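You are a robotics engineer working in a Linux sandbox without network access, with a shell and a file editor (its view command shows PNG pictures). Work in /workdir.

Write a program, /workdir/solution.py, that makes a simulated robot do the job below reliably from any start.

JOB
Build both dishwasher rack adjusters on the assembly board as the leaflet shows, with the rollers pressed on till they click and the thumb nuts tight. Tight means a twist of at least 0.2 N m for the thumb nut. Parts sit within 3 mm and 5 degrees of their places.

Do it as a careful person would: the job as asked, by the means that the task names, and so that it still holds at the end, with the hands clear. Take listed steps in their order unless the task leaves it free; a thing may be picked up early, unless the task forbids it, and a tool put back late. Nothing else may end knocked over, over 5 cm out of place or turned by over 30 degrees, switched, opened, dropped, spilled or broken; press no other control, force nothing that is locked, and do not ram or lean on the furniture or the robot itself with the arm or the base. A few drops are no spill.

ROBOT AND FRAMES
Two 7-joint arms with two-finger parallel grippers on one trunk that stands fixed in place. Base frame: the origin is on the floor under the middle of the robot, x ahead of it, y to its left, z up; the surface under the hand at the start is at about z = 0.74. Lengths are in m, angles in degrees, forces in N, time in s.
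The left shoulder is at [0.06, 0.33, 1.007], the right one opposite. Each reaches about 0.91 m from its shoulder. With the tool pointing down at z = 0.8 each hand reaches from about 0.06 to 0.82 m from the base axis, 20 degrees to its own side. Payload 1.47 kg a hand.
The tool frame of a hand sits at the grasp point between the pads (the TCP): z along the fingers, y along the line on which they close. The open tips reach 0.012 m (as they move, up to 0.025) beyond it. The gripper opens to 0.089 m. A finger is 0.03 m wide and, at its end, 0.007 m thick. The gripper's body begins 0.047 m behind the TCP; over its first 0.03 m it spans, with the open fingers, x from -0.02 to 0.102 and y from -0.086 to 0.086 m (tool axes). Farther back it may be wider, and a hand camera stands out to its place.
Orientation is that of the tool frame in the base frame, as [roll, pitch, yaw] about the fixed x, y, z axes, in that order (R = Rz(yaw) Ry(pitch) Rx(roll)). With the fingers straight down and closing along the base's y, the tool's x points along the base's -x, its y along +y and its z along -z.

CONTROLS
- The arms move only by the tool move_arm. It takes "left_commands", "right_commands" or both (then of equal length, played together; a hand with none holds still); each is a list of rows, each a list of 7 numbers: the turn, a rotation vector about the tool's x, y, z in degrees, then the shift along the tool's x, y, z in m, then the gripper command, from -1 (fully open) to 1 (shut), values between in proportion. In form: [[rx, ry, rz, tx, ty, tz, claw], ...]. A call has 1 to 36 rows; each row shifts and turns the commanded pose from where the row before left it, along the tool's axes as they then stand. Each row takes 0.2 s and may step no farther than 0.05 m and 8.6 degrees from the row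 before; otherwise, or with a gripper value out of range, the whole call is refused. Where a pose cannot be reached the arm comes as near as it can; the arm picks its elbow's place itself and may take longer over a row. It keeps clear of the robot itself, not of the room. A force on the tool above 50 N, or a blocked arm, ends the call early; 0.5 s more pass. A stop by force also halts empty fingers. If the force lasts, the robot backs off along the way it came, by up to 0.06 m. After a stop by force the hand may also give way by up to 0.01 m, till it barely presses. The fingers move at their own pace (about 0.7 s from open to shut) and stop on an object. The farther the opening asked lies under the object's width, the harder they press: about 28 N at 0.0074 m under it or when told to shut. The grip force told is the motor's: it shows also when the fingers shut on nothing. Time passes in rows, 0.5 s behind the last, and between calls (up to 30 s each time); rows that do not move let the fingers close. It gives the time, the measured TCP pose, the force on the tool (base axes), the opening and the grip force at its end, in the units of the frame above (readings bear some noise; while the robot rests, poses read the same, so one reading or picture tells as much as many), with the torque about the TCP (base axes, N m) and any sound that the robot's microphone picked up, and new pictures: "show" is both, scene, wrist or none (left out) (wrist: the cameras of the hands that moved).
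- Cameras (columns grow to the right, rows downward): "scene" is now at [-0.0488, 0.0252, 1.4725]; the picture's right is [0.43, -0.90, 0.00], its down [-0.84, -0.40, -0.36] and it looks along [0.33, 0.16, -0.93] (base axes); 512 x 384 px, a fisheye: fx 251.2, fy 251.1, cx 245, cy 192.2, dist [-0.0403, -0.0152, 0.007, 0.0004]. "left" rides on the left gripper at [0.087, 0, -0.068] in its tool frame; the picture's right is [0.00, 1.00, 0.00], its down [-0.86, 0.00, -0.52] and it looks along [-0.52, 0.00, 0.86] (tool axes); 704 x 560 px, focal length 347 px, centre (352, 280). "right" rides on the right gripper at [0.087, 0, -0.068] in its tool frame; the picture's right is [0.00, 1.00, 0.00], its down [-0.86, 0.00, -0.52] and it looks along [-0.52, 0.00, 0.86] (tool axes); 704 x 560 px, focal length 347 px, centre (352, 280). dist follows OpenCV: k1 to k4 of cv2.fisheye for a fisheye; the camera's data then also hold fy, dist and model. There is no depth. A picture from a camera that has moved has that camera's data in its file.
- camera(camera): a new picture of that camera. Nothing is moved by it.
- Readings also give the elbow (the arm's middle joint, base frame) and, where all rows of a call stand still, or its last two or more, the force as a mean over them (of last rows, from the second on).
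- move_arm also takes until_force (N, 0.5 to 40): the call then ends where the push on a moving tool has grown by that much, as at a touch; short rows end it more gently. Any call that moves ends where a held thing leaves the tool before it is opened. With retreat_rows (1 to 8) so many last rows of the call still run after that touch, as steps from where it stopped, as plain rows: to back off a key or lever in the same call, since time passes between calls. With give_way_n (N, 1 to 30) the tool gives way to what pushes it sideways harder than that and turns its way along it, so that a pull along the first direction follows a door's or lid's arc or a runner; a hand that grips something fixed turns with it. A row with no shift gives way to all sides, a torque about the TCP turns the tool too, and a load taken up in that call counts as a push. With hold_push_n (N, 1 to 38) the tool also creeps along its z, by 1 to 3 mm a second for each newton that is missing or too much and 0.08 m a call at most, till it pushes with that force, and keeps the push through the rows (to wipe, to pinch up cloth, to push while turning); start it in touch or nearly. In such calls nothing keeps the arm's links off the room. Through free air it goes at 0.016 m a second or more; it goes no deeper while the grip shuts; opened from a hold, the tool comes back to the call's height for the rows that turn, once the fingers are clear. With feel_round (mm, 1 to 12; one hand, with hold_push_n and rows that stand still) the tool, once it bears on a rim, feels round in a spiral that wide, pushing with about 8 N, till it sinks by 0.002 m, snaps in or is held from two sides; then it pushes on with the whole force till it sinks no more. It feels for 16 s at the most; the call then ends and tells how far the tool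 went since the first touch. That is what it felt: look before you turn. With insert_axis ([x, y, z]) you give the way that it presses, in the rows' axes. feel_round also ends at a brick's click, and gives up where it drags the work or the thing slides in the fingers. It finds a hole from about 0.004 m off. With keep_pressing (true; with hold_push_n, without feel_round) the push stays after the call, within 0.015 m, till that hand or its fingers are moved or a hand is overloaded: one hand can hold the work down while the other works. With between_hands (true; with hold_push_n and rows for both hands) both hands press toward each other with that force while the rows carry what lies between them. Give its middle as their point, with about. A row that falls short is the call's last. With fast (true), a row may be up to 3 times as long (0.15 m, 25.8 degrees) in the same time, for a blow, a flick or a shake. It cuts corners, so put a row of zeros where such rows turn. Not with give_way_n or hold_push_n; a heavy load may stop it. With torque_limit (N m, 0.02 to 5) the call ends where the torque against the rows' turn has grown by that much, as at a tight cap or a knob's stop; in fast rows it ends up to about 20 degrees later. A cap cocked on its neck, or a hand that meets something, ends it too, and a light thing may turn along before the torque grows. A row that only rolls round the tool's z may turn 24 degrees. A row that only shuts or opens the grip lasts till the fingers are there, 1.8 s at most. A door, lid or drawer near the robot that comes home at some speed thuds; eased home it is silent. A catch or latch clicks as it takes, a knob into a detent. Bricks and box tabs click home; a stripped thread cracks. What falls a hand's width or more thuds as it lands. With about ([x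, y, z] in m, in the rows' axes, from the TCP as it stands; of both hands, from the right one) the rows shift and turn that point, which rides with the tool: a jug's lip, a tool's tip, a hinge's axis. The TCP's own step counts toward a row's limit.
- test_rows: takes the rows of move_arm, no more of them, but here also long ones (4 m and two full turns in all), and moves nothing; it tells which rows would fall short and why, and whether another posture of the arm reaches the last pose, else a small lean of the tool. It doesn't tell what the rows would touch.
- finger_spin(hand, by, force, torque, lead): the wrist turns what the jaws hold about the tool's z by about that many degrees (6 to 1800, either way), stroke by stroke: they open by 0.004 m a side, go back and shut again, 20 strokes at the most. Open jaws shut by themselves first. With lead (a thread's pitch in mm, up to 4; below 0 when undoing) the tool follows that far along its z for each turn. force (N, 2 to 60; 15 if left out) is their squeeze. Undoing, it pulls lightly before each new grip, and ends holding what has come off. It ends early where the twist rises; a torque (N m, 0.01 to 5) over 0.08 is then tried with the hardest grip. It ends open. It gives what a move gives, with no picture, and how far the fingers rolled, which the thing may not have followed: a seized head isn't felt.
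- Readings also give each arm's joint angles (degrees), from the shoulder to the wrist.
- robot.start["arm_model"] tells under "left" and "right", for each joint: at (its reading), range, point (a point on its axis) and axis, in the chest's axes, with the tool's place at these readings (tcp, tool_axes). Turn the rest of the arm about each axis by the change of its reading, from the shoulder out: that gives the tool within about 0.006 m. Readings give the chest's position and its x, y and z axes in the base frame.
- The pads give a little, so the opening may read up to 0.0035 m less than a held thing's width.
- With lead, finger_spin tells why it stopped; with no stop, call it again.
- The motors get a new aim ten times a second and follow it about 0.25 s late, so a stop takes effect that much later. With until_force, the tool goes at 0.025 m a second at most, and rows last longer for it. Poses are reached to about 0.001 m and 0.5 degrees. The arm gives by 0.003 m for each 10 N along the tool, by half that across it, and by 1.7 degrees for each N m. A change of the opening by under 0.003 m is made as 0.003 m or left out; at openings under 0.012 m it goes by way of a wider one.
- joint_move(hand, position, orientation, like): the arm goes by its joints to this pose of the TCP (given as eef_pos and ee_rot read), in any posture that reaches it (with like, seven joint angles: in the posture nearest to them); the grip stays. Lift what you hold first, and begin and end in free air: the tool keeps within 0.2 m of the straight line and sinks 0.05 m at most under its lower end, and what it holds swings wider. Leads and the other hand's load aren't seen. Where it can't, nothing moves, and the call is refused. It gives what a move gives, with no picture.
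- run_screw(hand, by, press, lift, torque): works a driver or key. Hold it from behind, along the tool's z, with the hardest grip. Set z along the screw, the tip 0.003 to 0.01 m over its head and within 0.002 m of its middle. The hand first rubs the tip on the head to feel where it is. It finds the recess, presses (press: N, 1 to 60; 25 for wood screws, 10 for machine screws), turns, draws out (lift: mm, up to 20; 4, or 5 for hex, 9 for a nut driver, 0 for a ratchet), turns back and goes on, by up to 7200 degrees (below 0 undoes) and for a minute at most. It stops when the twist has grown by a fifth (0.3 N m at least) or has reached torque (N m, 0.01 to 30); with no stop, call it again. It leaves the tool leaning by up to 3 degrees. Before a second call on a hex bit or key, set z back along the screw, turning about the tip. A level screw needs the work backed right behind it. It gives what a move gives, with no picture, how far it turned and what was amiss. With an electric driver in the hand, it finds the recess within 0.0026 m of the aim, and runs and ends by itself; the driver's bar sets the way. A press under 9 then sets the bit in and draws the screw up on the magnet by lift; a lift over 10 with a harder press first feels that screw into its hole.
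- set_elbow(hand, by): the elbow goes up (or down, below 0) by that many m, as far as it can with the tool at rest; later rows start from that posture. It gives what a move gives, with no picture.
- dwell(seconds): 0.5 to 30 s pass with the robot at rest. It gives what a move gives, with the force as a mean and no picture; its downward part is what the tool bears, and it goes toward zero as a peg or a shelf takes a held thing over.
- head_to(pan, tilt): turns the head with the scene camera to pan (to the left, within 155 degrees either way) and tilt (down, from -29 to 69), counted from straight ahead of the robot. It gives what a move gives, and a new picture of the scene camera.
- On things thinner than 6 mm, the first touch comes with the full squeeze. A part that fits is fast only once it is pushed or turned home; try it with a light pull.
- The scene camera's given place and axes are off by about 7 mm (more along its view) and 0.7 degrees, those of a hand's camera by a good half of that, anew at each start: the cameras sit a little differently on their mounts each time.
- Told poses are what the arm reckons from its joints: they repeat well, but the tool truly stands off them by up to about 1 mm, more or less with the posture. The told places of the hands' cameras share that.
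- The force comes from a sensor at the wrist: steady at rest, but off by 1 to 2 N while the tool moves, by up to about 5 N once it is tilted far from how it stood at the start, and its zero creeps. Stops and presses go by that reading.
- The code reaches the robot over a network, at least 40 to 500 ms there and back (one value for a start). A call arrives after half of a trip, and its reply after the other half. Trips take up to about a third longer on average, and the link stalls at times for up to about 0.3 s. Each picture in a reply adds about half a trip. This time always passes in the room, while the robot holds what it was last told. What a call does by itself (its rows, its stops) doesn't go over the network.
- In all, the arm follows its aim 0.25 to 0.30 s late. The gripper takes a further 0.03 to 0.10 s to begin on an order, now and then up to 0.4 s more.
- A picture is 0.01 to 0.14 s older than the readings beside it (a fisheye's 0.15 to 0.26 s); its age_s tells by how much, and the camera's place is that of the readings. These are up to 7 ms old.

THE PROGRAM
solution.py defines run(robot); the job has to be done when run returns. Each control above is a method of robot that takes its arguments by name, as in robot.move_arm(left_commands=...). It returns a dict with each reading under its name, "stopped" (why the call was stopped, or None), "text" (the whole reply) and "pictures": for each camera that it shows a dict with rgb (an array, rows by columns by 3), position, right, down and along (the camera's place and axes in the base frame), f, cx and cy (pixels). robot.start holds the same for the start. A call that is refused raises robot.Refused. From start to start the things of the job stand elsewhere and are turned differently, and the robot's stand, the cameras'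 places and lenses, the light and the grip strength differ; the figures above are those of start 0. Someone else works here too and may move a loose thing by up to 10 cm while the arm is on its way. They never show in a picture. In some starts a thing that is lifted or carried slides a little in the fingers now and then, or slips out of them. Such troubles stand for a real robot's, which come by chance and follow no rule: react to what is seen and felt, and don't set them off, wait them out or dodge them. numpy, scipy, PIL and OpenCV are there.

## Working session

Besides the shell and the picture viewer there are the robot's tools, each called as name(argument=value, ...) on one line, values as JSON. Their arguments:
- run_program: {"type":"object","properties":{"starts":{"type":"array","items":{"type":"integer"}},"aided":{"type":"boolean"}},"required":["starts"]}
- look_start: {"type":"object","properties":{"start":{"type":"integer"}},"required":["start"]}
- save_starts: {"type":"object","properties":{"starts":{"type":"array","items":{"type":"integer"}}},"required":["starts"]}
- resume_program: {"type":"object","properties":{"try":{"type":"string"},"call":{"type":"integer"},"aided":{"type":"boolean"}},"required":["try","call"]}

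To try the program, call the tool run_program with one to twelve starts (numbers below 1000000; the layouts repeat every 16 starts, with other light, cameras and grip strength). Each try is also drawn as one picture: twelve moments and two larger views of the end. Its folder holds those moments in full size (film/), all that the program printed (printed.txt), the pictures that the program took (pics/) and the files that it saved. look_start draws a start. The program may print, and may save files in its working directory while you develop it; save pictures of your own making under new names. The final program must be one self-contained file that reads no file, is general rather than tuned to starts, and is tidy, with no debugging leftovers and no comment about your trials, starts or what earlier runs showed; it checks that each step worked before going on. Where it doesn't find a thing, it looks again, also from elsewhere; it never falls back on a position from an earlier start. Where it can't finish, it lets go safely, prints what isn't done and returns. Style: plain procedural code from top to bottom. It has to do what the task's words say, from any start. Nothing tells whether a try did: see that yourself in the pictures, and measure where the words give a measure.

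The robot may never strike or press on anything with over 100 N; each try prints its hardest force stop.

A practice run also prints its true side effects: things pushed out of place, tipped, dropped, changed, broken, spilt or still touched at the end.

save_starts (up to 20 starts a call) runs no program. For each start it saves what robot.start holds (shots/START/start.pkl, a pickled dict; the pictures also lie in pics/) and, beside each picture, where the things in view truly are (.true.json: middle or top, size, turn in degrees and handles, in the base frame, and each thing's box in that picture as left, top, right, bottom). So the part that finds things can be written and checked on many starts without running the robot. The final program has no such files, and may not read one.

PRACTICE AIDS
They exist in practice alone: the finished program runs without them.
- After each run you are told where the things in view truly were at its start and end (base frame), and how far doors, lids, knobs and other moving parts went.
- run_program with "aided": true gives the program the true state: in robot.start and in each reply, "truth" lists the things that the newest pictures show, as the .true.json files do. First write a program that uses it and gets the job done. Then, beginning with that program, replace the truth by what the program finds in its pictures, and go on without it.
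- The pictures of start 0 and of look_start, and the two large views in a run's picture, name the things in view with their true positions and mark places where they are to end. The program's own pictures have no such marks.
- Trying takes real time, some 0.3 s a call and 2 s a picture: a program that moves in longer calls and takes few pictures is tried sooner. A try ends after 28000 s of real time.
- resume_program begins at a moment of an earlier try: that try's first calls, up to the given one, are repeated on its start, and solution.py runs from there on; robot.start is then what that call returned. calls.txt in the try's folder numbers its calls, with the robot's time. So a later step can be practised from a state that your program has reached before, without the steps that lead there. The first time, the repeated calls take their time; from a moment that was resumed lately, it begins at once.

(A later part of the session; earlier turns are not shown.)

```bash
cd /workdir/dev; cat c_move.py d_see.py
```

```text
# ---------------------------------------------------------------- moving the arms

HANDS = ("left", "right")
SIDE = {"left": 1, "right": -1}
OPEN = 0.0887
REACH = 0.634
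REST_JOINTS = [-55, 40, 60, 105, -50, 55, 40]
ARMS = {}
WORLD = {}


def tool_pose(position, yaw=0.0, tilt=0.0):
    """Fingers down and the camera on the far side; tilt leans the fingers away from the robot."""
    return frame(position, (0, 0, yaw)) @ frame(turn=(0, -tilt, 0)) @ frame(turn=(180, 0, 0))


def spare_reach(hand, pose):
    """How much farther the arm could stretch at this tool pose."""
    axis = pose[:3, 2]
    arm = pose[:3, 3] - 0.247 * axis - (0.06, 0.33 * SIDE[hand], 1.007)
    along = arm @ axis
    return REACH - np.hypot(along, np.linalg.norm(arm - along * axis) - 0.076)


def within_reach(hand, pose):
    """The pose, drawn toward the shoulder as far as the arm needs."""
    while spare_reach(hand, pose) < 0.005:
        inward = np.array([0.06, 0.33 * SIDE[hand], pose[2, 3]]) - pose[:3, 3]
        pose = shifted(pose, 0.004 * inward / np.linalg.norm(inward))
    return pose


def take_readings(reply):
    for hand, arm in ARMS.items():
        arm["pose"] = frame(reply[hand + "_eef_pos"])
        arm["pose"][:3, :3] = Rotation.from_euler("xyz", reply[hand + "_ee_rot"], degrees=True).as_matrix()
        arm["force"] = np.array(reply.get(hand + "_mean force", reply[hand + "_ft_force"]))
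        arm["moment"] = np.array(reply[hand + "_moment"])
        arm["opening"] = reply[hand + "_grip_width"]
        arm["grip"] = reply[hand + "_grasp_force"]
        arm["joints"] = reply[hand + "_joint angles"]
    WORLD["heard"] += str(reply.get("heard", ""))
    return reply


def between(start, end, step, turn):
    """Evenly spaced poses from start to end, the end included."""
    shift, rotation = end[:3, 3] - start[:3, 3], turn_of(end @ inverse(start))
    count = max(1, int(np.ceil(max(np.linalg.norm(shift) / step, np.linalg.norm(rotation) / turn))))
    return [shifted(turned(start, rotation * k / count, start[:3, 3]), shift * k / count)
            for k in range(1, count + 1)]


def mismatch(a, b):
    """How far two poses differ, with half a degree counted as a millimetre."""
    change = inverse(a) @ b
    return np.hypot(np.linalg.norm(change[:3, 3]), 2 * MM * np.linalg.norm(turn_of(change)))


def move(robot, hand, goals, opening=None, step=0.04, turn=8.0, still=0, **options):
    """Leads the tool through the poses; returns the last reply, which tells why it stopped early."""
    arm = ARMS[hand]
    if opening is not None:
        arm["claw"] = float(np.clip(1 - 2 * opening / OPEN, -1, 1))
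    path = [arm["aim"]]
    for goal in goals:
        path += between(path[-1], goal, step, turn)
    path += [path[-1]] * still
    for first in range(1, len(path), 36):
        rows, aim = [], arm["aim"]
        for pose in path[first:first + 36]:
            change = inverse(aim) @ pose
            rotation, shift = turn_of(change).round(1), change[:3, 3].round(4)
            rows.append([*rotation.tolist(), *shift.tolist(), arm["claw"]])
            aim = aim @ frame(shift, rotation)
        reply = take_readings(robot.move_arm(**{hand + "_commands": rows}, **options))
        if reply["stopped"]:
            passed = [pose for pair in zip(path[first - 1:first + 35], path[first:]) for pose in between(*pair, 0.0002, 0.5)]
            aim = min(passed, key=lambda pose: mismatch(pose, arm["pose"]))
        astray = mismatch(aim, arm["pose"]) > 0.005 and np.linalg.norm(arm["force"]) < 4
        arm["aim"] = arm["pose"] if astray else aim
        if reply["stopped"]:
            break
    return reply


def rest(robot, hand, rows=1):
    return move(robot, hand, [], still=rows)


def set_opening(robot, hand, opening):
    return move(robot, hand, [], opening=opening, still=1)


def circles(pose, radii):
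    """Poses a sixth of a turn apart on level circles round a pose."""
    return [shifted(pose, carry(flat(0, 0, 0, 60 * k), (radius, 0, 0))) for k, radius in enumerate(radii)]


def aim_for(hand, goal):
    """What to ask of the arm so that it comes to the goal, going by how far it has lately stood off its aim."""
    return ARMS[hand]["offset"] @ goal


def note_offset(hand, weight):
    arm = ARMS[hand]
    expected = aim_for(hand, arm["pose"])
    better = turned(expected, weight * turn_of(arm["aim"] @ inverse(expected)), expected[:3, 3])
    arm["offset"] = shifted(better, weight * (arm["aim"][:3, 3] - expected[:3, 3])) @ inverse(arm["pose"])


def steer(robot, hand, goal, tolerance=0.6 * MM, tries=3):
    """Brings the tool to the goal by its readings; the joints stick a little, so these are averaged."""
    arm = ARMS[hand]
    for count in range(tries):
        note_offset(hand, 1 / (count + 1))
        move(robot, hand, [aim_for(hand, goal)], step=0.01, still=1)
        trace("  steer", (goal[:3, 3] - arm["pose"][:3, 3]) / MM, turn_of(goal @ inverse(arm["pose"])))
        if mismatch(goal, arm["pose"]) < 1.5 * tolerance:
            break
    note_offset(hand, 1 / (count + 2))


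def travel(robot, hand, goal, height, opening=None):
    """Goes up to the height, across, and down to the goal."""
    here = ARMS[hand]["aim"]
    ends = [within_reach(hand, raised(pose, max(0.0, height - pose[2, 3]))) for pose in (here, goal)]
    if opening is not None:
        if ends[0][2, 3] > here[2, 3] + 0.002:
            move(robot, hand, ends[:1])
    return move(robot, hand, ends + [goal], opening=opening, still=3)


def rest_pose(hand):
    return tool_pose((0.58, 0.30 * SIDE[hand], 0.93), 0, 10)


def take_posture(robot, hand):
    """Brings the arm to its rest pose with the elbow out and every joint well inside its range."""
    arm = ARMS[hand]
    goal = rest_pose(hand)
    for _ in range(3):
        try:
            angles = Rotation.from_matrix(goal[:3, :3]).as_euler("xyz", degrees=True)
            take_readings(robot.joint_move(hand=hand, position=goal[:3, 3].tolist(), orientation=angles.tolist(),
                                           like=REST_JOINTS))
            arm["aim"] = arm["pose"]
            if apart(arm["pose"], goal) < 0.01:
                return
        except robot.Refused as refusal:
            print("joint move refused:", refusal)
        halfway = (goal[:3, 3] - arm["aim"][:3, 3]) * (0.7, 0.7, 0) + 0.03 * UP
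        move(robot, hand, [turned(shifted(arm["aim"], halfway), (0, 0, -20), arm["aim"][:3, 3] + halfway)])
    raise RuntimeError("the %s arm can't take its working posture" % hand)


def told_camera(picture):
    pose = frame(picture["position"])
    pose[:3, :3] = Rotation.from_matrix(np.stack([picture[k] for k in ("right", "down", "along")], 1)).as_matrix()
    return pose


def look(robot, hand):
    """A picture of the hand's camera with its corrected place, less the strip where the gripper's body may show."""
    arm = ARMS[hand]
    picture = robot.camera(camera=hand)["pictures"][hand]
    told = told_camera(picture)
    rgb = picture["rgb"][:len(picture["rgb"]) * 9 // 10]
    smooth = cv2.GaussianBlur(rgb.astype(np.float32), (0, 0), 0.7)
    return {"rgb": rgb, "smooth": smooth, "hsv": cv2.cvtColor(smooth / 255, cv2.COLOR_RGB2HSV),
            "f": picture["f"], "centre": np.array([picture["cx"], picture["cy"]]),
            "told": told, "camera": told @ arm["correction"], "tool": told @ inverse(arm["mount"]),
            "fingers": fingers(arm["opening"])}


def viewpoint(hand, target, distance, yaw=0.0, tilt=20.0):
    """A reachable tool pose from which the camera sees the target clear of the fingers."""
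    pose = tool_pose((0, 0, 0), yaw, tilt)
    camera = pose @ ARMS[hand]["mount"]
    return within_reach(hand, shifted(pose, np.asarray(target) - carry(camera, (0, -0.15 * distance, distance))))


# ---------------------------------------------------------------- finding things in pictures

# Ranges of hue (degrees), saturation and value; each further range widens the search.
COLOURS = {
    "board": [(28, 60, 0.15, 0.68, 0.55, 1)],
    "tray": [(75, 198, 0.15, 1, 0, 1)],
    "carrier": [(0, 360, 0, 0.15, 0.2, 1), (195, 420, 0, 0.28, 0.15, 1)],
    "cover": [(203, 240, 0.3, 1, 0.2, 1)],
    "slider": [(44, 68, 0.62, 1, 0.3, 1), (52, 68, 0.4, 1, 0.8, 1)],
    "pawl": [(340, 371, 0.45, 1, 0.2, 1)],
    "roller": [(0, 360, 0, 0.12, 0.75, 1), (0, 360, 0, 0.2, 0.55, 1)],
    "nut": [(12, 42, 0.72, 1, 0.4, 1), (14, 36, 0.55, 1, 0.9, 1), (14, 44, 0.33, 1, 0.85, 1)],
    "button": [(0, 360, 0, 1, 0, 0.14), (0, 360, 0, 0.3, 0, 0.33)],
    "spring": [(0, 360, 0, 0.12, 0.15, 1), (0, 360, 0, 0.24, 0.15, 1)],
}
KINDS = ("carrier", "cover", "slider", "pawl", "roller", "nut", "button", "spring")
ROUND = ("roller", "nut", "button", "spring")
DIRECTIONS = 12
BORDER = 200


def colour_mask(view, ranges):
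    """Which pixels have a colour within these ranges."""
    hue, saturation, value = np.moveaxis(view["hsv"], 2, 0)
    mask = np.zeros(hue.shape, bool)
    for h0, h1, s0, s1, v0, v1 in ranges:
        mask |= ((hue - h0) % 360 <= h1 - h0) & (saturation >= s0) & (saturation <= s1) & (value >= v0) & (value <= v1)
    square = np.ones((3, 3), np.uint8)
    mask = cv2.morphologyEx(mask.astype(np.uint8), cv2.MORPH_CLOSE, square, iterations=2)
    return cv2.morphologyEx(mask, cv2.MORPH_OPEN, square)


def silhouette(view, things):
    """The pixels that these (shape, pose) pairs cover."""
    mask = np.zeros(view["rgb"].shape[:2], np.uint8)
    for shape, pose in things:
        for solid in shape["solids"]:
            pixels = np.clip(project(view, carry(pose, solid["corners"])), -3000, 3000)
            cv2.fillConvexPoly(mask, cv2.convexHull(np.round(pixels * 8).astype(np.int32)), 1, shift=3)
    return mask


def finger_mask(view, margin):
    return cv2.dilate(silhouette(view, [(view["fingers"], view["tool"])]), np.ones((2 * margin + 1,) * 2, np.uint8))


def edge_maps(view, cell):
    """For each direction, how clearly an edge faces that way in each cell; middling where nothing can be seen."""
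    known = view.setdefault("edges", {})
    if not known:
        gx, gy = (cv2.Sobel(view["smooth"], -1, *order, scale=1 / 8) for order in ((1, 0), (0, 1)))
        xx, xy, yy = (np.einsum("ijk,ijk->ij", *pair) for pair in ((gx, gx), (gx, gy), (gy, gy)))
        angles = np.arange(DIRECTIONS, dtype=np.float32) * np.float32(np.pi / DIRECTIONS)
        strength = np.stack([np.sqrt(np.abs(c * c * xx + 2 * c * s * xy + s * s * yy))
                             for c, s in zip(np.cos(angles), np.sin(angles))])
        maps = np.clip((strength - 3) / 15, 0, 1) * (strength > 0.95 * strength.max(0))
        maps[:, finger_mask(view, 3) > 0] = 0.4
        known[1] = np.pad(maps, ((0, 0), (BORDER, BORDER), (BORDER, BORDER)), constant_values=0.4)
    if cell not in known:
        known[cell] = [cv2.dilate(m, np.ones((2 * cell - 1,) * 2, np.uint8))[::cell, ::cell].copy() for m in known[1]]
    return known[cell]


def slide_over(view, shape, poses, point, span):
    """Slides the shape's edges over the picture, up to span from the point: (score, pose) for each of the poses."""
    pixels_per_metre = view["f"] / np.linalg.norm(point - view["camera"][:3, 3])
    cell = int(np.clip(shape["radius"] * pixels_per_metre / 25, 1, 5))
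    reach = int(min(span * pixels_per_metre, 90) / cell) + 1
    maps = edge_maps(view, cell)
    open_view = dict(view, tool=raised(view["tool"], 10.0))
    results = []
    for pose in poses:
        _, pixels, normals, _ = visible_edges(open_view, shape, pose, (), margin=-90)
        facing = np.round(np.arctan2(normals[:, 1], normals[:, 0]) / np.pi * DIRECTIONS).astype(int) % DIRECTIONS
        corners = np.round((pixels + BORDER) / cell).astype(int) - reach
        total = np.zeros((2 * reach + 1,) * 2, np.float32)
        for direction, (column, row) in zip(facing, corners):
            total += maps[direction][row:row + 2 * reach + 1, column:column + 2 * reach + 1]
        _, score, _, at = cv2.minMaxLoc(cv2.blur(total, (2, 2)))
        moved = on_level(view, project(view, point) + (np.array(at) - 0.5 - reach) * cell, point[2])
        results.append((score / max(len(pixels), 1), shifted(pose, moved - point)))
    return sorted(results, key=lambda result: -result[0]), cell


def shown_share(view, shape, pose, others=()):
    """How much of the shape's outline is in the picture and not behind something."""
    whole = visible_edges(dict(view, tool=raised(view["tool"], 10.0)), shape, pose, (), margin=-1000)[0]
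    return len(visible_edges(view, shape, pose, others)[0]) / max(len(whole), 1)


def blobs(view, kind, others):
    """Patches of the kind's colour, those of the surest colour first."""
    free = (1 - finger_mask(view, 4)) * (1 - silhouette(view, others))
    for count in range(len(COLOURS[kind])):
        labels = cv2.connectedComponents(colour_mask(view, COLOURS[kind][:count + 1]) * free)[1]
        for label in np.flatnonzero(np.bincount(labels.ravel())[1:] > 40) + 1:
            yield labels == label


def over(kind, pose, point, margin=0.0):
    """Whether the point lies over the board or tray at this pose."""
    return np.all(np.abs(carry(inverse(pose), point)[:2]) < SHAPES[kind]["corners"].max(0)[:2] + margin)


def overlap(one, other):
    return np.sum(one & other) / max(np.sum(one | other), 1)


def spot(view, kind, tray, others):
    """The parts of this kind that the picture shows upright on the tray."""
    shape = SHAPES[kind]
    middle = shape["middle"]
    yaws = (0,) if kind in ROUND else range(0, 360, 6)
    found = []
    for blob in blobs(view, kind, others):
        for _ in range(2):
            blob &= silhouette(view, [(shape, pose) for pose in found]) == 0
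            if blob.sum() < 40:
                break
            point = on_level(view, np.argwhere(blob).mean(0)[::-1], tray[2, 3] + middle[2])
            if not over("tray", tray, point, 0.015):
                break
            poses = [flat(*point, yaw) @ frame(-middle) for yaw in yaws]
            area = max(silhouette(view, [(shape, poses[0])]).sum(), 1)
            if not 0.12 < blob.sum() / area < 3:
                break
            guesses, cell = slide_over(view, shape, poses, point, min(1.2 * shape["radius"], 0.03))
            distinct = []
            for score, pose in guesses:
                if score > max(0.42, 0.8 * guesses[0][0]) and all(
                        abs(wrap(yaw_of(pose) - yaw_of(other))) > 15 for other in distinct):
                    distinct.append(pose)
            spread = (4, 4, 0.3, 0.05, 0.05, 0.01 if kind in ROUND else 4)
            fits = [fit([view], shape, pose, spread, others, reach=2 + 1.5 * cell) for pose in distinct[:4]]
            pose, support = max(fits, default=(poses[0], 0.0),
                                key=lambda result: result[1] + overlap(blob, silhouette(view, [(shape, result[0])])))
            if (support < 0.6 or shown_share(view, shape, pose, others) < 0.6
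                    or np.sum(blob * silhouette(view, [(shape, pose)])) < 0.12 * area
                    or any(apart(pose, other) < shape["radius"] for other in found)):
                break
            found.append(pose)
    return found
```

```bash
cd /workdir/dev; cat e_setup.py f_grasp.py
```

```text
# ---------------------------------------------------------------- the board, the trays and the loose parts

BOARD_THICKNESS = 0.020
TRAY_FLOOR = 0.004
SAFE = 0.87


def find_slab(views, kind, z, y_range):
    """The best place for the board or a tray on a map of the desk, and how well it fits (0 to 1)."""
    cell, half = 0.003, SHAPES[kind]["corners"].max(0)[:2]
    xs, ys = np.arange(0.3, 1.1, cell), np.arange(-0.9, 0.9, cell)
    grid = np.stack([*np.meshgrid(xs, ys, indexing="ij"), np.full((len(xs), len(ys)), z)], -1)
    votes = np.zeros(grid.shape[:2], np.float32)
    for view in views:
        seen = 1.0 - finger_mask(view, 12)
        seen[[0, -1]] = seen[:, [0, -1]] = 0
        votes += sample(((colour_mask(view, COLOURS[kind]) * 2.0 - 1) * seen).astype(np.float32), project(view, grid))
    votes = np.clip(votes, -1, 1)
    span = np.arange(-0.24, 0.2401, cell)
    across = np.stack(np.meshgrid(span, span, indexing="ij"), -1)
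    best = (-1.0, None)
    for yaw in range(-30, 31, 2):
        outside = (np.abs(across @ flat(0, 0, 0, yaw)[:2, :2]) - half).max(-1)
        pattern = np.select([outside < -0.02, outside < 0, outside < 0.015], [0.3, 1.0, -1.0]).astype(np.float32)
        score = cv2.filter2D(votes, -1, pattern / np.abs(pattern).sum(), borderType=cv2.BORDER_CONSTANT)
        score[:, (ys < y_range[0]) | (ys > y_range[1])] = -1
        row, column = np.unravel_index(score.argmax(), score.shape)
        if score[row, column] > best[0]:
            best = (score[row, column], flat(xs[row], ys[column], z, yaw))
    return best[1], best[0]


def look_at(robot, hand, target, distance, yaw=0.0, tilt=20.0):
    travel(robot, hand, viewpoint(hand, target, distance, yaw, tilt), SAFE, OPEN)
    return look(robot, hand)


def find_board(robot):
    """Looks from more and more places till the board stands out."""
    views = []
    for y in (0.17, 0.0, 0.4):
        for hand in HANDS:
            views.append(look_at(robot, hand, (0.68, y * SIDE[hand], WORLD["desk"]), 0.34))
            travel(robot, hand, rest_pose(hand), SAFE)
        board, score = find_slab(views, "board", WORLD["desk"] + BOARD_THICKNESS, (-0.5, 0.5))
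        trace("board", board[:3, 3], yaw_of(board), score)
        if score > 0.55:
            return board
    raise RuntimeError("the assembly board is not to be seen")


def calibrate(robot, hand, board):
    """Finds how the hand's camera truly sits, and the board as this arm reckons it, from the printed outlines."""
    arm, shape = ARMS[hand], SHAPES["board"]
    target = carry(board, (-0.01, 0.07 * SIDE[hand], 0))
    for distance in (0.19, 0.23, 0.17):
        matches = []
        for yaw, tilt in ((75, 5), (0, 38), (0, 0), (-75, 5), (-20, 22)):
            view = look_at(robot, hand, target, distance, yaw * SIDE[hand], tilt)
            guesses = [shifted(board, depth * view["camera"][:3, 2]) for depth in (-0.012, 0, 0.012)]
            guesses = [fit([view], shape, guess, (6, 6, 6, 0.4, 0.4, 2), reach=16)[0] for guess in guesses]
            pose, support = best_fit([view], shape, guesses, (3, 3, 3, 0.5, 0.5, 1))
            trace("calibration view", hand, support, pose[:3, 3], turn_of(pose), arm["joints"])
            if support > 0.55:
                matches.append((view, *match_edges(view, shape, pose, (), 1.5)))
        if len(matches) < 4:
            continue

        def unpack(values):
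            return frame(values[:3] * MM, values[3:6]), board @ flat(*values[6:9] * MM, values[9])

        def misfit(values):
            correction, pose = unpack(values)
            errors = [values[:6] / ([10] * 3 + [1] * 3), values[10:]]
            for (view, points, found, normals, weight), slop in zip(matches, values[10:].reshape(-1, 6)):
                camera = view["told"] @ frame(slop[:3] * 0.15 * MM, slop[3:] * 0.03) @ correction
                error = ((project(dict(view, camera=camera), carry(pose, points)) - found) * normals).sum(1)
                errors.append(np.arcsinh(error * weight * 2) / 2)
            return np.concatenate(errors)

        result = least_squares(misfit, np.zeros(10 + 6 * len(matches)), x_scale="jac")
        trace("calibration", hand, result.x[:10], np.abs(result.x[10:]).max(), np.median(np.abs(result.fun)))
        if np.median(np.abs(result.fun)) < 0.55:
            arm["correction"], arm["board"] = unpack(result.x)
            WORLD["desk"] = arm["board"][2, 3] - BOARD_THICKNESS
            return
    raise RuntimeError("the %s camera can't make out the board's outlines" % hand)


def find_tray(robot, hand):
    """Finds the tray on this hand's side of the board."""
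    arm, views = ARMS[hand], []
    y = arm["board"][1, 3]
    for x, aside in ((0.0, 0.31), (-0.1, 0.25), (0.0, 0.45)):
        views.append(look_at(robot, hand, carry(arm["board"], (x, aside * SIDE[hand], 0)), 0.29, tilt=20))
        tray, score = find_slab(views, "tray", WORLD["desk"] + TRAY_FLOOR, sorted((y, y + SIDE[hand])))
        patch = cv2.GaussianBlur(colour_mask(views[-1], COLOURS["tray"]) * np.float32(255), (0, 0), 1.0)
        tray, support = fit([dict(views[-1], smooth=np.dstack([patch] * 3))], SHAPES["tray outline"], tray,
                            (6, 6, 0.01, 0.01, 0.01, 3), reach=14)
        trace("tray", hand, tray[:3, 3], yaw_of(tray), score, support)
        if score > 0.3 and support > 0.45:
            arm["tray"] = tray
            return
    raise RuntimeError("the %s tray is not to be seen" % hand)


def ground(hand, point):
    """The height of the board, the tray's floor or the desk at this point."""
    places = [("board", ARMS[hand]["board"])] + [("tray", arm["tray"]) for arm in ARMS.values()]
    return max([WORLD["desk"]] + [pose[2, 3] for kind, pose in places if over(kind, pose, point)])


def shapes_of(parts):
    return [(SHAPES[kind], pose) for kind, pose in parts]


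def note_parts(view, parts, hand, kinds):
    """The list of loose parts, brought up to date by the picture, with any new ones of these kinds on the tray."""
    tray, kept = ARMS[hand]["tray"], []
    for kind, pose in parts:
        others = shapes_of(part for part in parts if part[1] is not pose)
        if shown_share(view, SHAPES[kind], pose, others) > 0.75:
            spread = (2, 2, 0.1, 0.05, 0.05, 0.01 if kind in ROUND else 2)
            seen, support = fit([view], SHAPES[kind], pose, spread, others)
            if support < 0.4:
                trace("gone", kind, support)
                continue
            pose = levelled(seen, pose)
        kept.append((kind, pose))
    for kind in kinds:
        for pose in spot(view, kind, tray, shapes_of(kept)):
            if all(depth_outside(shape, carry(inverse(place), carry(pose, [UP * 0.002])))[0] > 0.002
                   for shape, place in shapes_of(kept)):
                kept.append((kind, levelled(pose, tray)))
    return kept


def survey(robot, hand):
    """Looks the tray over, from further sides while a part that is still needed is missing."""
    arm = ARMS[hand]
    arm["loose"] = []
    for number, (x, y, yaw) in enumerate(((0.07, 0, 0), (-0.10, 0, 0), (-0.01, 0, 0), (0.09, 0.06, 50),
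                                          (-0.09, 0.06, 50), (-0.09, -0.06, -50), (0.09, -0.06, -50))):
        view = look_at(robot, hand, carry(arm["tray"], (x, y, 0)), 0.22, yaw, 22 if x > 0 else 10)
        arm["loose"] = note_parts(view, arm["loose"], hand, [kind for kind in KINDS if kind in arm["needed"]])
        kinds = [kind for kind, _ in arm["loose"]]
        if number > 0 and all(kinds.count(kind) >= arm["needed"].count(kind) for kind in KINDS):
            break
    trace("survey", hand, number, [(k, *np.round(p[:2, 3], 4).tolist(), round(yaw_of(p))) for k, p in arm["loose"]])


# ---------------------------------------------------------------- taking and carrying a part

# Where the pads hold each kind (mm): the point between them, the width there, the heights at which the fingers may
# end, the height over its seat at which the part is let go, and the height at which it meets its pin or channel.
GRIPS = {
    "carrier": {"at": (28.5, -14), "width": 11, "lows": (12,), "drop": 0, "entry": 10},
    "roller": {"at": (0, 0), "width": 30.2, "lows": (1, 9), "drop": 0, "entry": 12},
    "slider": {"at": (0, -2.3), "width": 18.4, "lows": (7.2,), "drop": 0, "entry": 6},
    "pawl": {"at": (0, 0), "width": 14, "lows": (8.5,), "drop": 6.5, "entry": 14},
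    "spring": {"at": (0, 0), "width": 11.6, "lows": (4,), "drop": 11.5, "entry": 18},
    "button": {"at": (0, 0), "width": 15.2, "lows": (5, 9), "drop": 0, "entry": 7},
    "cover": {"at": (-2, 15), "width": 11.6, "lows": (5.5,), "drop": 0, "entry": 16},
    "nut": {"at": (0, 0), "width": 25.8, "lows": (14.5,), "drop": 6.5, "entry": 12},
}
CRAMPED = 9.0


def standing(hand):
    """The board and all that has been built on it, as (kind, pose)."""
    parts = [("board", ARMS[hand]["board"])]
    for arm in ARMS.values():
        parts += [(kind, arm["station"] @ seat) for kind, seat in arm["built"]]
    return parts


def obstacles(hand, but=None):
    """All known things on the desk, as (kind, pose)."""
    return standing(hand) + [part for arm in ARMS.values() for part in [("tray", arm["tray"])] + arm["loose"]
                             if part[1] is not but]


def columns(parts, near, within=0.06):
    """The solids of these parts that rise above a point near it, each drawn down to the desk, as one shape."""
    planes = [np.array([[0, 0, 1, 1 - WORLD["desk"]]])]
    for shape, pose in shapes_of(parts):
        for solid in shape["solids"]:
            corners = carry(pose, solid["corners"])
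            gap = np.maximum(corners.min(0) - near, near - corners.max(0))[:2]
            if gap.max() < within and corners[:, 2].max() > near[2] + 0.2 * MM:
                hull = ConvexHull(np.vstack([corners, corners * (1, 1, 0)]))
                planes.append(np.unique(hull.equations.round(6), axis=0))
    return {"planes": np.vstack(planes), "first": np.cumsum([0] + [len(p) for p in planes[:-1]])}


def finger_points(opening, length=48):
    x, back, out, side = (grid.ravel() for grid in np.meshgrid(
        np.linspace(-15.5, 15.5, 11), (0, 3, 7, 12, 19, 28, 37, 48), (0, 0.5, 1), (-1, 1)))
    thickness = np.interp(back, (0, 36, 37, 48), (7.5, 12.2, 20, 28))
    points = np.stack([x * MM, side * (opening / 2 + out * thickness * MM), tip_depth(opening) - back * MM], 1)
    return points[((back == 0) | (out == 1) | (np.abs(x) > 15)) & (back <= length)]


def clearance(shape, tool, opening):
    """How far the fingers and the lower side of the gripper's body keep off the shape."""
    body = [(x, y, z) for x, z in ((-0.02, -0.047), (-0.02, -0.062), (-0.03, -0.08)) for y in np.linspace(-0.086, 0.086, 13)]
    return depth_outside(shape, carry(tool, np.vstack([finger_points(opening), body]))).min()


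def pinch_pose(point, width, yaw, tilt, rise=2.5 * MM, lead=15.5 * MM):
    """The tool pose at which the pads close on the vertical through this point, their lowest corner at its height.

    That corner stays behind the point by lead, or by less where the tilted tips would gain more than rise till there.
    """
    lead = min(lead, max(rise / np.tan(np.radians(tilt) + 1e-6), 5 * MM))
    pose = tool_pose((0, 0, 0), yaw, tilt)
    return shifted(pose, point - carry(pose, (-0.0155, 0, tip_depth(width))) - carry(flat(0, 0, 0, yaw), (lead, 0, 0)))


def yaw_of_tool(tool):
    return np.degrees(np.arctan2(tool[0, 1], -tool[1, 1]))


def reach_cost(hand, tool):
    spare = min(spare_reach(hand, raised(tool, height)) for height in (0, 0.04))
    if spare < 0.004 or abs(yaw_of_tool(tool)) > 135:
        return np.inf
    return (yaw_of_tool(tool) / 100) ** 2 + max(0, 1 - spare / 0.02)


def rate_stance(hand, tool, width, around, gaps):
    """The cost of the fingers standing at this pose, the pose, and the best opening that frees the part there."""
    cost = reach_cost(hand, tool)
    if cost == np.inf:
        return cost, tool, width
    shut = clearance(around, tool, width)
    room, opening = max((min(shut, clearance(around, tool, width + 2 * gap), gap + 0.0015), width + 2 * gap)
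                        for gap in np.array(gaps) * MM)
    return cost + max(0, 3.5 - room / MM) ** 2 / 4 + CRAMPED * (room < 0), tool, min(opening, OPEN)


def plan_grasp(hand, kind, part, seat):
    """The best way to hold this part so that the arm reaches it and its seat and the fingers have room at both."""
    grip, things = GRIPS[kind], obstacles(hand, part)
    width = grip["width"] * MM
    ends = [(part, columns(things, part[:3, 3], 0.08), (2, 3.5, 5)),
            (raised(seat, grip["drop"] * MM), columns(things, seat[:3, 3], 0.08), (2, 3) if width > 0.0125 else (6,))]
    best = {"cost": np.inf, "cramped": True, "part": part}
    for low, tilt in itertools.product(grip["lows"], (10, 15, 5, 20, 0, 25, 30, 35)):
        cost = abs(tilt - (0 if kind == "nut" else 10)) / 12 + grip["lows"].index(low)
        if cost >= best["cost"]:
            continue
        stances = []
        for pose, around, gaps in ends:
            point = carry(pose, np.array([*grip["at"], low]) * MM)
            stances.append(min((rate_stance(hand, pinch_pose(point, width, yaw, tilt), width, around, gaps)
                                for yaw in (range(-90, 91, 10) if kind in ROUND else [yaw_of(pose)])),
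                               key=lambda rated: rated[0]))
        pick, place = stances
        if cost + pick[0] + place[0] < best["cost"]:
            best.update(cost=cost + pick[0] + place[0], cramped=pick[0] > CRAMPED, low=low,
                        pick=pick[1], open=pick[2], place=place[1], free=place[2])
    trace("plan", kind, best["cost"], best["cramped"], *([best["low"], 180 - lean_of(best["pick"]), yaw_of_tool(best["pick"]), yaw_of_tool(best["place"]), best["open"], best["free"]] if "pick" in best else []))
    return best


def lower(robot, hand, goal, force=3.0, step=0.0012):
    """Goes down to the goal unless something is in the way; returns the height at which it ended or touched."""
    arm = ARMS[hand]
    reply = move(robot, hand, [aim_for(hand, goal)], step=step, until_force=force)
    height = arm["pose"][2, 3] - goal[2, 3]
    trace("lower", bool(reply["stopped"]), (arm["pose"][:3, 3] - goal[:3, 3]) / MM, arm["force"], sounds(reply))
    if reply["stopped"]:
        rest(robot, hand)
        arm["aim"] = raised(arm["aim"], aim_for(hand, arm["pose"])[2, 3] - arm["aim"][2, 3])
    return height


def lift(robot, hand, height):
    return move(robot, hand, [raised(ARMS[hand]["aim"], height)], step=0.01)


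def let_go(robot, hand, opening, height=0.035):
    set_opening(robot, hand, min(opening, OPEN))
    lift(robot, hand, height)


def close_on(robot, hand, pick, opening, height, slack):
    """Comes down from this height and shuts the fingers, unless they are stopped more than slack too high."""
    above = raised(pick, height)
    move(robot, hand, [above], opening=opening, still=2)
    steer(robot, hand, above, 0.8 * MM, 2)
    if lower(robot, hand, pick, step=0.002) > slack:
        return False
    set_opening(robot, hand, 0.0)
    trace("shut", ARMS[hand]["opening"], ARMS[hand]["grip"], ARMS[hand]["force"], ARMS[hand]["joints"])
    return not empty(hand)


def empty(hand):
    return ARMS[hand]["opening"] < 0.005


def holds(hand, kind):
    return -0.004 < ARMS[hand]["opening"] - GRIPS[kind]["width"] * MM < 0.002


def haul(robot, hand, kind, grip, goal):
    """Carries the part that sits in the hand at this pose to the goal, a little above all that lies on the way."""
    arm = ARMS[hand]
    load = np.vstack([carry(grip, SHAPES[kind]["corners"]), finger_points(arm["opening"], 0)])
    points = np.vstack([carry(pose, shape["points"]) for shape, pose in shapes_of(obstacles(hand))])
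    path, height = [], arm["aim"][2, 3]
    for pose in [arm["aim"]] + between(arm["aim"], goal, 0.03, 8):
        spots = carry(pose, load)
        near = np.all((points > spots.min(0) - 0.035) & (points < spots.max(0) + 0.035), axis=1, where=[True, True, False])
        floor = max(points[near, 2].max(initial=0) + 0.012, WORLD["desk"] + 0.042)
        height = max(height, pose[2, 3] + floor - spots[:, 2].min())
        path.append(within_reach(hand, raised(pose, height - pose[2, 3])))
    move(robot, hand, [raised(arm["aim"], min(0.015, path[0][2, 3] - arm["aim"][2, 3]))], step=0.005, still=1)
    for goals in (path, [goal]):
        if not empty(hand):
            move(robot, hand, goals, step=0.03, still=2)
    trace("hauled", kind, arm["opening"], arm["force"])
```

```bash
cd /workdir/dev; cat f2_stray.py h_run.py
```

```text
# ---------------------------------------------------------------- parts that have strayed or tipped over

STEEP = 70.0
LOOK_ALIKE = {"spring": ("carrier", "roller"), "carrier": ("roller", "spring")}
HANDLES = {"carrier": drum(*STUDS[0], 10, 20, 5.5)["corners"], "cover": SHAPES["cover"]["solids"][1]["corners"],
           "nut": SHAPES["nut"]["solids"][2]["corners"]}


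def patches(view, kind, known):
    """The patches of about the size and colour of this kind, as (middle pixel, mask)."""
    shape = SHAPES[kind]
    found = []
    for blob in blobs(view, kind, known):
        pixel = np.argwhere(blob).mean(0)[::-1]
        point = on_level(view, pixel, WORLD["desk"] + 0.015)
        area = max(silhouette(view, [(shape, frame(point - shape["middle"]))]).sum(), 1)
        if 0.25 < blob.sum() / area < 2.2:
            found = [other for other in found if not np.any(other[1] & blob)] + [(pixel, blob)]
    return found


def close_up(view, blob, point, span, known):
    """A small picture round the point with a weight for each pixel: 1 on the patch, -1 off it, 0 where unknown."""
    zoom = 40 * np.linalg.norm(point - view["camera"][:3, 3]) / (span * view["f"])
    shift = 40 - zoom * project(view, point)
    weights = (2.0 * blob - 1) * (1 - finger_mask(view, 4)) * (1 - silhouette(view, known))
    weights = cv2.warpAffine(weights, np.column_stack([zoom * np.eye(2), shift]), (80, 80))
    return dict(view, f=zoom * view["f"], centre=zoom * view["centre"] + shift, rgb=weights / np.sum(weights[weights > 0]))


def any_pose(views, masks, hand, kind, point, known):
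    """The pose, however turned, at which a part of this kind best covers the masks, and how well it fits."""
    shape = SHAPES[kind]
    small = [close_up(view, mask, point, 1.7 * np.linalg.norm(shape["corners"] - shape["middle"], axis=1).max(), known)
             for view, mask in zip(views, masks)]

    floor = min(ground(hand, point + offset) for offset in circle(0, 0, 0, shape["radius"] / MM, 8)[0])

    def sunk(pose):
        return max(floor - carry(pose, shape["corners"])[:, 2].min(), 0)

    def cover(pose):
        covered = [np.sum(view["rgb"] * silhouette(view, [(shape, pose)])) for view in small]
        return np.mean(covered) - max(sunk(pose) - MM, 0) / 0.01

    middle, random = shape["middle"], np.random.default_rng(0)
    poses = [flat(*point, yaw) @ frame(turn=(0, lean, 0)) @ flat(0, 0, 0, spin) @ frame(-middle)
             for lean in np.linspace(0, 180, 9)
             for yaw in np.linspace(0, 360, int(16 * np.sin(np.radians(lean))) + 1, endpoint=False)
             for spin in ((0,) if kind in ROUND else range(0, 360, 15))]
    seeds, results = [], []
    for pose in sorted((raised(pose, sunk(pose)) for pose in poses), key=cover, reverse=True):
        if len(seeds) < 10 and all(np.linalg.norm(turn_of(pose @ inverse(seed))) > 40 for seed in seeds):
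            seeds.append(pose)
    for pose in seeds:
        score = cover(pose)
        for size in np.geomspace(1, 0.1, 300):
            step = random.normal(size=6) * size * (random.random(6) < 0.4)
            trial = shifted(turned(pose, 12 * step[3:], carry(pose, middle)), 3 * MM * step[:3])
            trial_score = cover(trial)
            if trial_score > score:
                pose, score = trial, trial_score
        resting = raised(pose, ground(hand, point) - carry(pose, shape["corners"])[:, 2].min())
        for guess in (pose, resting):
            pose, support = fit(views, shape, guess, (2, 2, 2, 5, 5, 5), shapes_of(obstacles(hand)), 4)
            results.append((pose, support + cover(pose)))
            trace("    candidate", support, cover(pose), score, lean_of(pose), carry(pose, middle))
    return max(results, key=lambda result: result[1])


def examine(robot, hand, kind, point, known):
    """Looks at a patch from three sides; returns the pose of the part that it shows, or None."""
    views, pixels, masks = [], [], []
    trace("examining", WORLD.update(examining=point) or point)
    for yaw, tilt in ((0, 45), (70, 5), (-70, 5)):
        view = look_at(robot, hand, point, 0.17, yaw, tilt)
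        near = [(np.linalg.norm(pixel - project(view, point)), pixel, mask) for pixel, mask in patches(view, kind, known)]
        distance, pixel, mask = min(near, key=lambda patch: patch[0], default=(np.inf, None, None))
        if distance < 0.25 * view["f"]:
            views, pixels, masks = views + [view], pixels + [pixel], masks + [mask]
    if len(views) < 2:
        return None
    levels = [np.array([on_level(view, pixel, WORLD["desk"] + height) for view, pixel in zip(views, pixels)])
              for height in np.arange(0.005, 0.07, 0.001)]
    point = min(levels, key=lambda points: points.var(0).sum()).mean(0)
    pose, score = any_pose(views, masks, hand, kind, point, known)
    trace("examined", kind, len(views), score, point, pose[:3, 3], lean_of(pose), yaw_of(pose))
    return pose if score > 1.0 else None


def hunt(robot, hand, kind, last):
    """Looks for a part that was last known at this pose, from there outward; returns its pose or None."""
    arm = ARMS[hand]
    known = shapes_of(part for part in obstacles(hand) if part[0] in (kind, *LOOK_ALIKE.get(kind, ())))
    places = [carry(arm["board"], (x, y * SIDE[hand], 0)) for x in (-0.14, 0.04) for y in (-0.1, 0.1, 0.3, 0.5)]
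    places.sort(key=lambda place: np.linalg.norm(place - last[:3, 3]))
    tried = []
    for place in [last[:3, 3]] + places:
        view = look_at(robot, hand, (*place[:2], WORLD["desk"] + 0.015), 0.24)
        points = [on_level(view, pixel, WORLD["desk"] + 0.02) for pixel, _ in patches(view, kind, known)]
        for point in sorted(points, key=lambda point: np.linalg.norm(point - last[:3, 3]))[:3]:
            in_range = np.all(np.abs(carry(inverse(arm["board"]), point)[:2] - (-0.05, 0.2 * SIDE[hand])) < (0.22, 0.38))
            if in_range and all(np.linalg.norm(point - other) > 0.02 for other in tried):
                tried.append(point)
                pose = examine(robot, hand, kind, point, known)
                if pose is not None:
                    return likelier_side_up(kind, pose, last)
    return None


def likelier_side_up(kind, pose, last):
    """Of the two poses in which a part that is alike at both ends looks the same, the one to go by."""
    if kind == "slider" and pose[:3, 0] @ last[:3, 0] < 0 or kind in ("roller", "spring") and pose[:3, 2] @ (0.3, 0, 1) < 0:
        return turned(pose, 180 * pose[:3, 1], carry(pose, SHAPES[kind]["middle"]))
    return pose


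def heading(kind, pose):
    """The hand's yaw for the usual grip on the part or, if it has tipped, for righting it; None if any will do."""
    lean = lean_of(pose)
    if kind in ROUND and not 35 < lean < 145:
        return None
    axis = pose[:3, 0 if lean <= 35 else 2 if lean < 145 else 1]
    return np.degrees(np.arctan2(axis[1], axis[0]))


def plan_pinch(hand, kind, part):
    """The best way to get hold of a part however it lies: the cost, the tool's pose and the opening."""
    corners = carry(part, HANDLES.get(kind, SHAPES[kind]["corners"]))
    middle = corners.mean(0)
    bottom = max(corners[:, 2].min(), ground(hand, middle))
    around = columns(obstacles(hand), np.array([*middle[:2], bottom - 0.003]), 0.08)
    wanted, tipped = heading(kind, part), lean_of(part) > 35
    stances = []
    for number, yaw in enumerate(range(-90, 91, 15) if wanted is None else wrap(wanted + np.arange(0, 360, 90))):
        ahead = flat(0, 0, 0, yaw)
        spread = carry(inverse(ahead), corners)
        depth, width, height = np.ptp(spread, axis=0)
        point = carry(ahead, (spread.min(0) + spread.max(0)) / 2 * (1, 1, 0))
        for tilt, low in itertools.product((0, 10, 20, 30), np.arange(MM, height - 3.5 * MM, 2 * MM)):
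            tool = pinch_pose(point + UP * (bottom + low), width, yaw, tilt, lead=min(depth / 2 + 2 * MM, 15.5 * MM))
            cost, tool, opening = rate_stance(hand, tool, width, around, (3, 5, 7))
            cost += 3 * (wanted is not None and number > 0 or tipped and tilt > 0) + tilt / 20 + 6 * (low / height) ** 2
            stances.append((cost + 100 * (width > OPEN - 0.006), tool, opening))
    return min(stances, key=lambda stance: stance[0])


def plan_release(hand, kind, grip):
    """A tool pose that sets the held part on a free place of the tray, better to be taken and as upright as may be."""
    arm = ARMS[hand]
    tilt = 180 - lean_of(arm["aim"])
    upright = (np.degrees(np.arctan2(grip[0, 2], -grip[2, 2])) + 140) % 360 - 140
    if abs(grip[1, 2]) < 0.6 and -35 < upright and (upright < STEEP + 35 or tilt < 6):
        tilt = np.clip(upright, 0, STEEP)
    steep = tilt > 40
    outline = carry(grip, SHAPES[kind]["points"][::2])
    load = np.vstack([carry(grip, SHAPES[kind]["corners"]), finger_points(arm["opening"], 0)])
    choices = []
    for yaw in (0,) if steep else range(-105, 106, 15):
        tool = tool_pose((0, 0, 0), yaw, tilt)
        tool = shifted(tool, -carry(tool @ grip, SHAPES[kind]["middle"]))
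        tool = raised(tool, -carry(tool, load)[:, 2].min())
        after = heading(kind, tool @ grip) or 0.0
        for x, y in itertools.product(np.arange(-0.13, 0.131, 0.01), np.arange(-0.09, 0.091, 0.01)):
            place = shifted(tool, carry(arm["tray"], (x, y, 0)))
            cost = (after / 70) ** 2 + ((x + 0.07) / 0.15) ** 2 + (y / (0.04 if steep else 0.15)) ** 2
            choices.append((cost + reach_cost(hand, place), place))
    around = columns(obstacles(hand), arm["tray"][:3, 3], 0.25)
    best = (np.inf, None)
    for cost, place in sorted(choices, key=lambda choice: choice[0]):
        if cost >= best[0]:
            break
        room = depth_outside(around, carry(place, outline) * (1, 1, 0) + UP * arm["tray"][2, 3]).min()
        cost += max(0, 1 - room / 0.025) ** 2 * 6 + 50 * (room < 0.002)
        if cost < best[0]:
            cost += max(0, 5 - clearance(around, place, arm["opening"] + 0.012) / MM) ** 2
            best = min(best, (cost, place), key=lambda choice: choice[0])
    trace("release", kind, best[0], upright, tilt, yaw_of_tool(best[1]), carry(inverse(arm["tray"]), carry(best[1] @ grip, SHAPES[kind]["middle"])) / MM)
    return best[1]


def lay_down(robot, hand, kind, grip):
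    """Sets the held part down on the tray."""
    arm = ARMS[hand]
    place = plan_release(hand, kind, grip)
    over_place = tool_pose(place[:3, 3] + 0.05 * UP, yaw_of_tool(place), 180 - lean_of(arm["aim"]))
    haul(robot, hand, kind, grip, over_place)
    if not empty(hand):
        move(robot, hand, [raised(place, 0.05), raised(place, 0.008)], step=0.02, turn=6, still=2)
    if not empty(hand):
        lower(robot, hand, raised(place, -0.008))
    arm["last"] = arm["pose"] @ grip
    let_go(robot, hand, max(arm["opening"] + 0.012, 0.024), 0.05)
    if lean_of(arm["aim"]) < 140:
        travel(robot, hand, rest_pose(hand), SAFE)
        take_posture(robot, hand)


def relay(robot, hand, kind, part):
    """Takes a part however it lies and lays it better."""
    cost, pick, opening = plan_pinch(hand, kind, part)
    trace("pinch", kind, cost, 180 - lean_of(pick), yaw_of_tool(pick), opening, pick[:3, 3])
    if cost > 100:
        raise RuntimeError("a %s lies where the %s hand can't take it" % (kind, hand))
    height = carry(part, SHAPES[kind]["corners"])[:, 2].max() - carry(pick, finger_points(opening, 0))[:, 2].min()
    travel(robot, hand, raised(pick, height + 0.02), SAFE, opening)
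    if close_on(robot, hand, pick, opening, height + 0.004, 0.005):
        lay_down(robot, hand, kind, inverse(ARMS[hand]["pose"]) @ part)
    else:
        let_go(robot, hand, opening)


def missing(hand, kind):
    arm = ARMS[hand]
    return [other for other, _ in arm["loose"]].count(kind) < arm["needed"].count(kind)


def restock(robot, hand, kind, seat):
    """Finds a missing part and rights it till it lies ready to be taken."""
    arm = ARMS[hand]
    for _ in range(10):
        part = hunt(robot, hand, kind, arm["last"])
        if part is None:
            find_tray(robot, hand)
            survey(robot, hand)
            return
        level = flat(*part[:2, 3], ground(hand, part[:3, 3]), 0 if kind in ROUND else yaw_of(part))
        if (lean_of(part) < (15 if kind in ROUND else 5) and abs(part[2, 3] - level[2, 3]) < 0.003
                and not plan_grasp(hand, kind, level, arm["station"] @ seat)["cramped"]):
            arm["loose"].append((kind, level))
            return
        arm["last"] = part
        relay(robot, hand, kind, part)


def fetch(robot, hand, kind, seat):
    """Picks up a part of this kind for this seat; returns the plan with the part's pose in the hand, or None."""
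    arm, shape = ARMS[hand], SHAPES[kind]
    plans = [plan_grasp(hand, kind, pose, arm["station"] @ seat) for other, pose in arm["loose"] if other == kind]
    if not plans:
        raise RuntimeError("no %s for the %s adjuster is to be found" % (kind, hand))
    plan = min(plans, key=lambda plan: plan["cost"])
    arm["last"] = plan["part"]
    if not plan["cramped"]:
        travel(robot, hand, raised(plan["pick"], 0.035), SAFE, min(OPEN, plan["open"] + 0.03))
        arm["loose"] = note_parts(look(robot, hand), arm["loose"], hand, ())
    part = min((pose for other, pose in arm["loose"] if other == kind and apart(pose, plan["part"]) < 0.01),
               key=lambda pose: apart(pose, plan["part"]), default=None)
    arm["loose"] = [other for other in arm["loose"] if other[1] is not part]
    if part is None or plan["cramped"]:
        return None
    trace("seen", kind, (part[:3, 3] - plan["part"][:3, 3]) / MM, yaw_of(part) - yaw_of(plan["part"]))
    pick = part @ inverse(plan["part"]) @ plan["pick"]
    height = shape["height"] - plan["low"] * MM + 0.003
    if not (close_on(robot, hand, pick, plan["open"], height, 0.0015) and holds(hand, kind)):
        let_go(robot, hand, plan["open"])
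        return None
    view = look(robot, hand)
    guess = shifted(part, view["tool"][:3, 1] * ((view["tool"][:3, 3] - pick[:3, 3]) @ view["tool"][:3, 1]))
    seen, support = fit([view], shape, guess, (1, 1, 0.1, 0.1, 0.1, 0.01 if kind in ROUND else 1.5))
    trace("gripped", support, (seen[:3, 3] - part[:3, 3]) / MM, turn_of(seen @ inverse(part)))
    return dict(plan, support=support, grip=inverse(view["tool"]) @ (seen if support > 0.5 else guess))


# ---------------------------------------------------------------- the job

def set_up(robot):
    WORLD.update(desk=0.74, heard="")
    for hand in HANDS:
        ARMS[hand] = {"claw": -1.0, "correction": np.eye(4), "offset": np.eye(4), "built": [], "loose": [],
                      "needed": [kind for kind, seats in SEATS.items() for _ in seats]}
    take_readings(robot.start)
    for hand, arm in ARMS.items():
        arm["aim"] = arm["pose"]
    for hand, arm in ARMS.items():
        take_posture(robot, hand)
        rest(robot, hand, 4)
        arm["mount"] = inverse(arm["pose"]) @ told_camera(robot.camera(camera=hand)["pictures"][hand])
    board = find_board(robot)
    for hand, arm in ARMS.items():
        calibrate(robot, hand, board)
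        arm["station"] = outline_of(hand)
        find_tray(robot, hand)
        survey(robot, hand)
        travel(robot, hand, rest_pose(hand), SAFE)


def fasten(robot, hand, kind, seat):
    """Finishes a part that has been let go on its seat; tells whether it is then as it should be."""
    if kind == "nut":
        return screw_down(robot, hand, seat)
    lift(robot, hand, 0.035)
    return press_roller(robot, hand, seat) if kind == "roller" else check_seat(robot, hand, kind, seat)


def install(robot, hand, kind, seat):
    """Fits one part, trying again from wherever it has got to when a step doesn't work."""
    arm = ARMS[hand]
    arm["last"] = arm["tray"]
    for attempt in range(10):
        if missing(hand, kind):
            trace("## restock", kind)
            restock(robot, hand, kind, seat)
        plan = fetch(robot, hand, kind, seat)
        WORLD["heard"] = ""
        if plan and bring(robot, hand, kind, plan, seat, wary=attempt % 4 < 3) and fasten(robot, hand, kind, seat):
            break
    else:
        raise RuntimeError("the %s of the %s adjuster doesn't go in" % (kind, hand))
    arm["built"].append((kind, seat))
    arm["needed"].remove(kind)
    if not arm["needed"]:
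        square_up(robot, hand, seat)
    if kind == "nut":
        travel(robot, hand, rest_pose(hand), SAFE)
        take_posture(robot, hand)


def withdraw(robot, hand):
    """Takes the hand clear; what it still holds is set down first."""
    arm = ARMS[hand]
    if arm["claw"] == 1 and not empty(hand):
        lower(robot, hand, raised(arm["aim"], WORLD["desk"] - arm["aim"][2, 3]), step=0.004)
        let_go(robot, hand, arm["opening"] + 0.008)
    if apart(arm["aim"], rest_pose(hand)) > 0.01:
        travel(robot, hand, rest_pose(hand), SAFE)


def steps():
    """The leaflet's steps in their order, as (hand, kind, seat)."""
    order = [(hand, kind) for kind in ("carrier", "roller") for hand in HANDS]
    order += [("left", kind) for kind in ("slider", "spring", "pawl", "button", "cover", "nut")]
    order += [("right", kind) for kind in ("slider", "pawl", "spring", "button", "cover", "nut")]
    return [(hand, kind, seat) for hand, kind in order for seat in SEATS[kind]]


def work(robot, to_do):
    while to_do:
        hand, kind, seat = to_do[0]
        checkpoint(robot, "begin %s %s" % (hand, kind))
        withdraw(robot, "left" if hand == "right" else "right")
        install(robot, hand, kind, seat)
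        to_do.pop(0)


def run(robot):
    to_do = steps()
    try:
        set_up(robot)
        work(robot, to_do)
        print("Both adjusters are built.")
    except (RuntimeError, robot.Refused) as trouble:
        trace("## stopped", _tb.format_exc())
        print("Stopped:", trouble)
        print("Not done:", ", ".join("%s %s" % step[:2] for step in to_do))
    for hand in HANDS:
        withdraw(robot, hand)
    trace("=== done")
```

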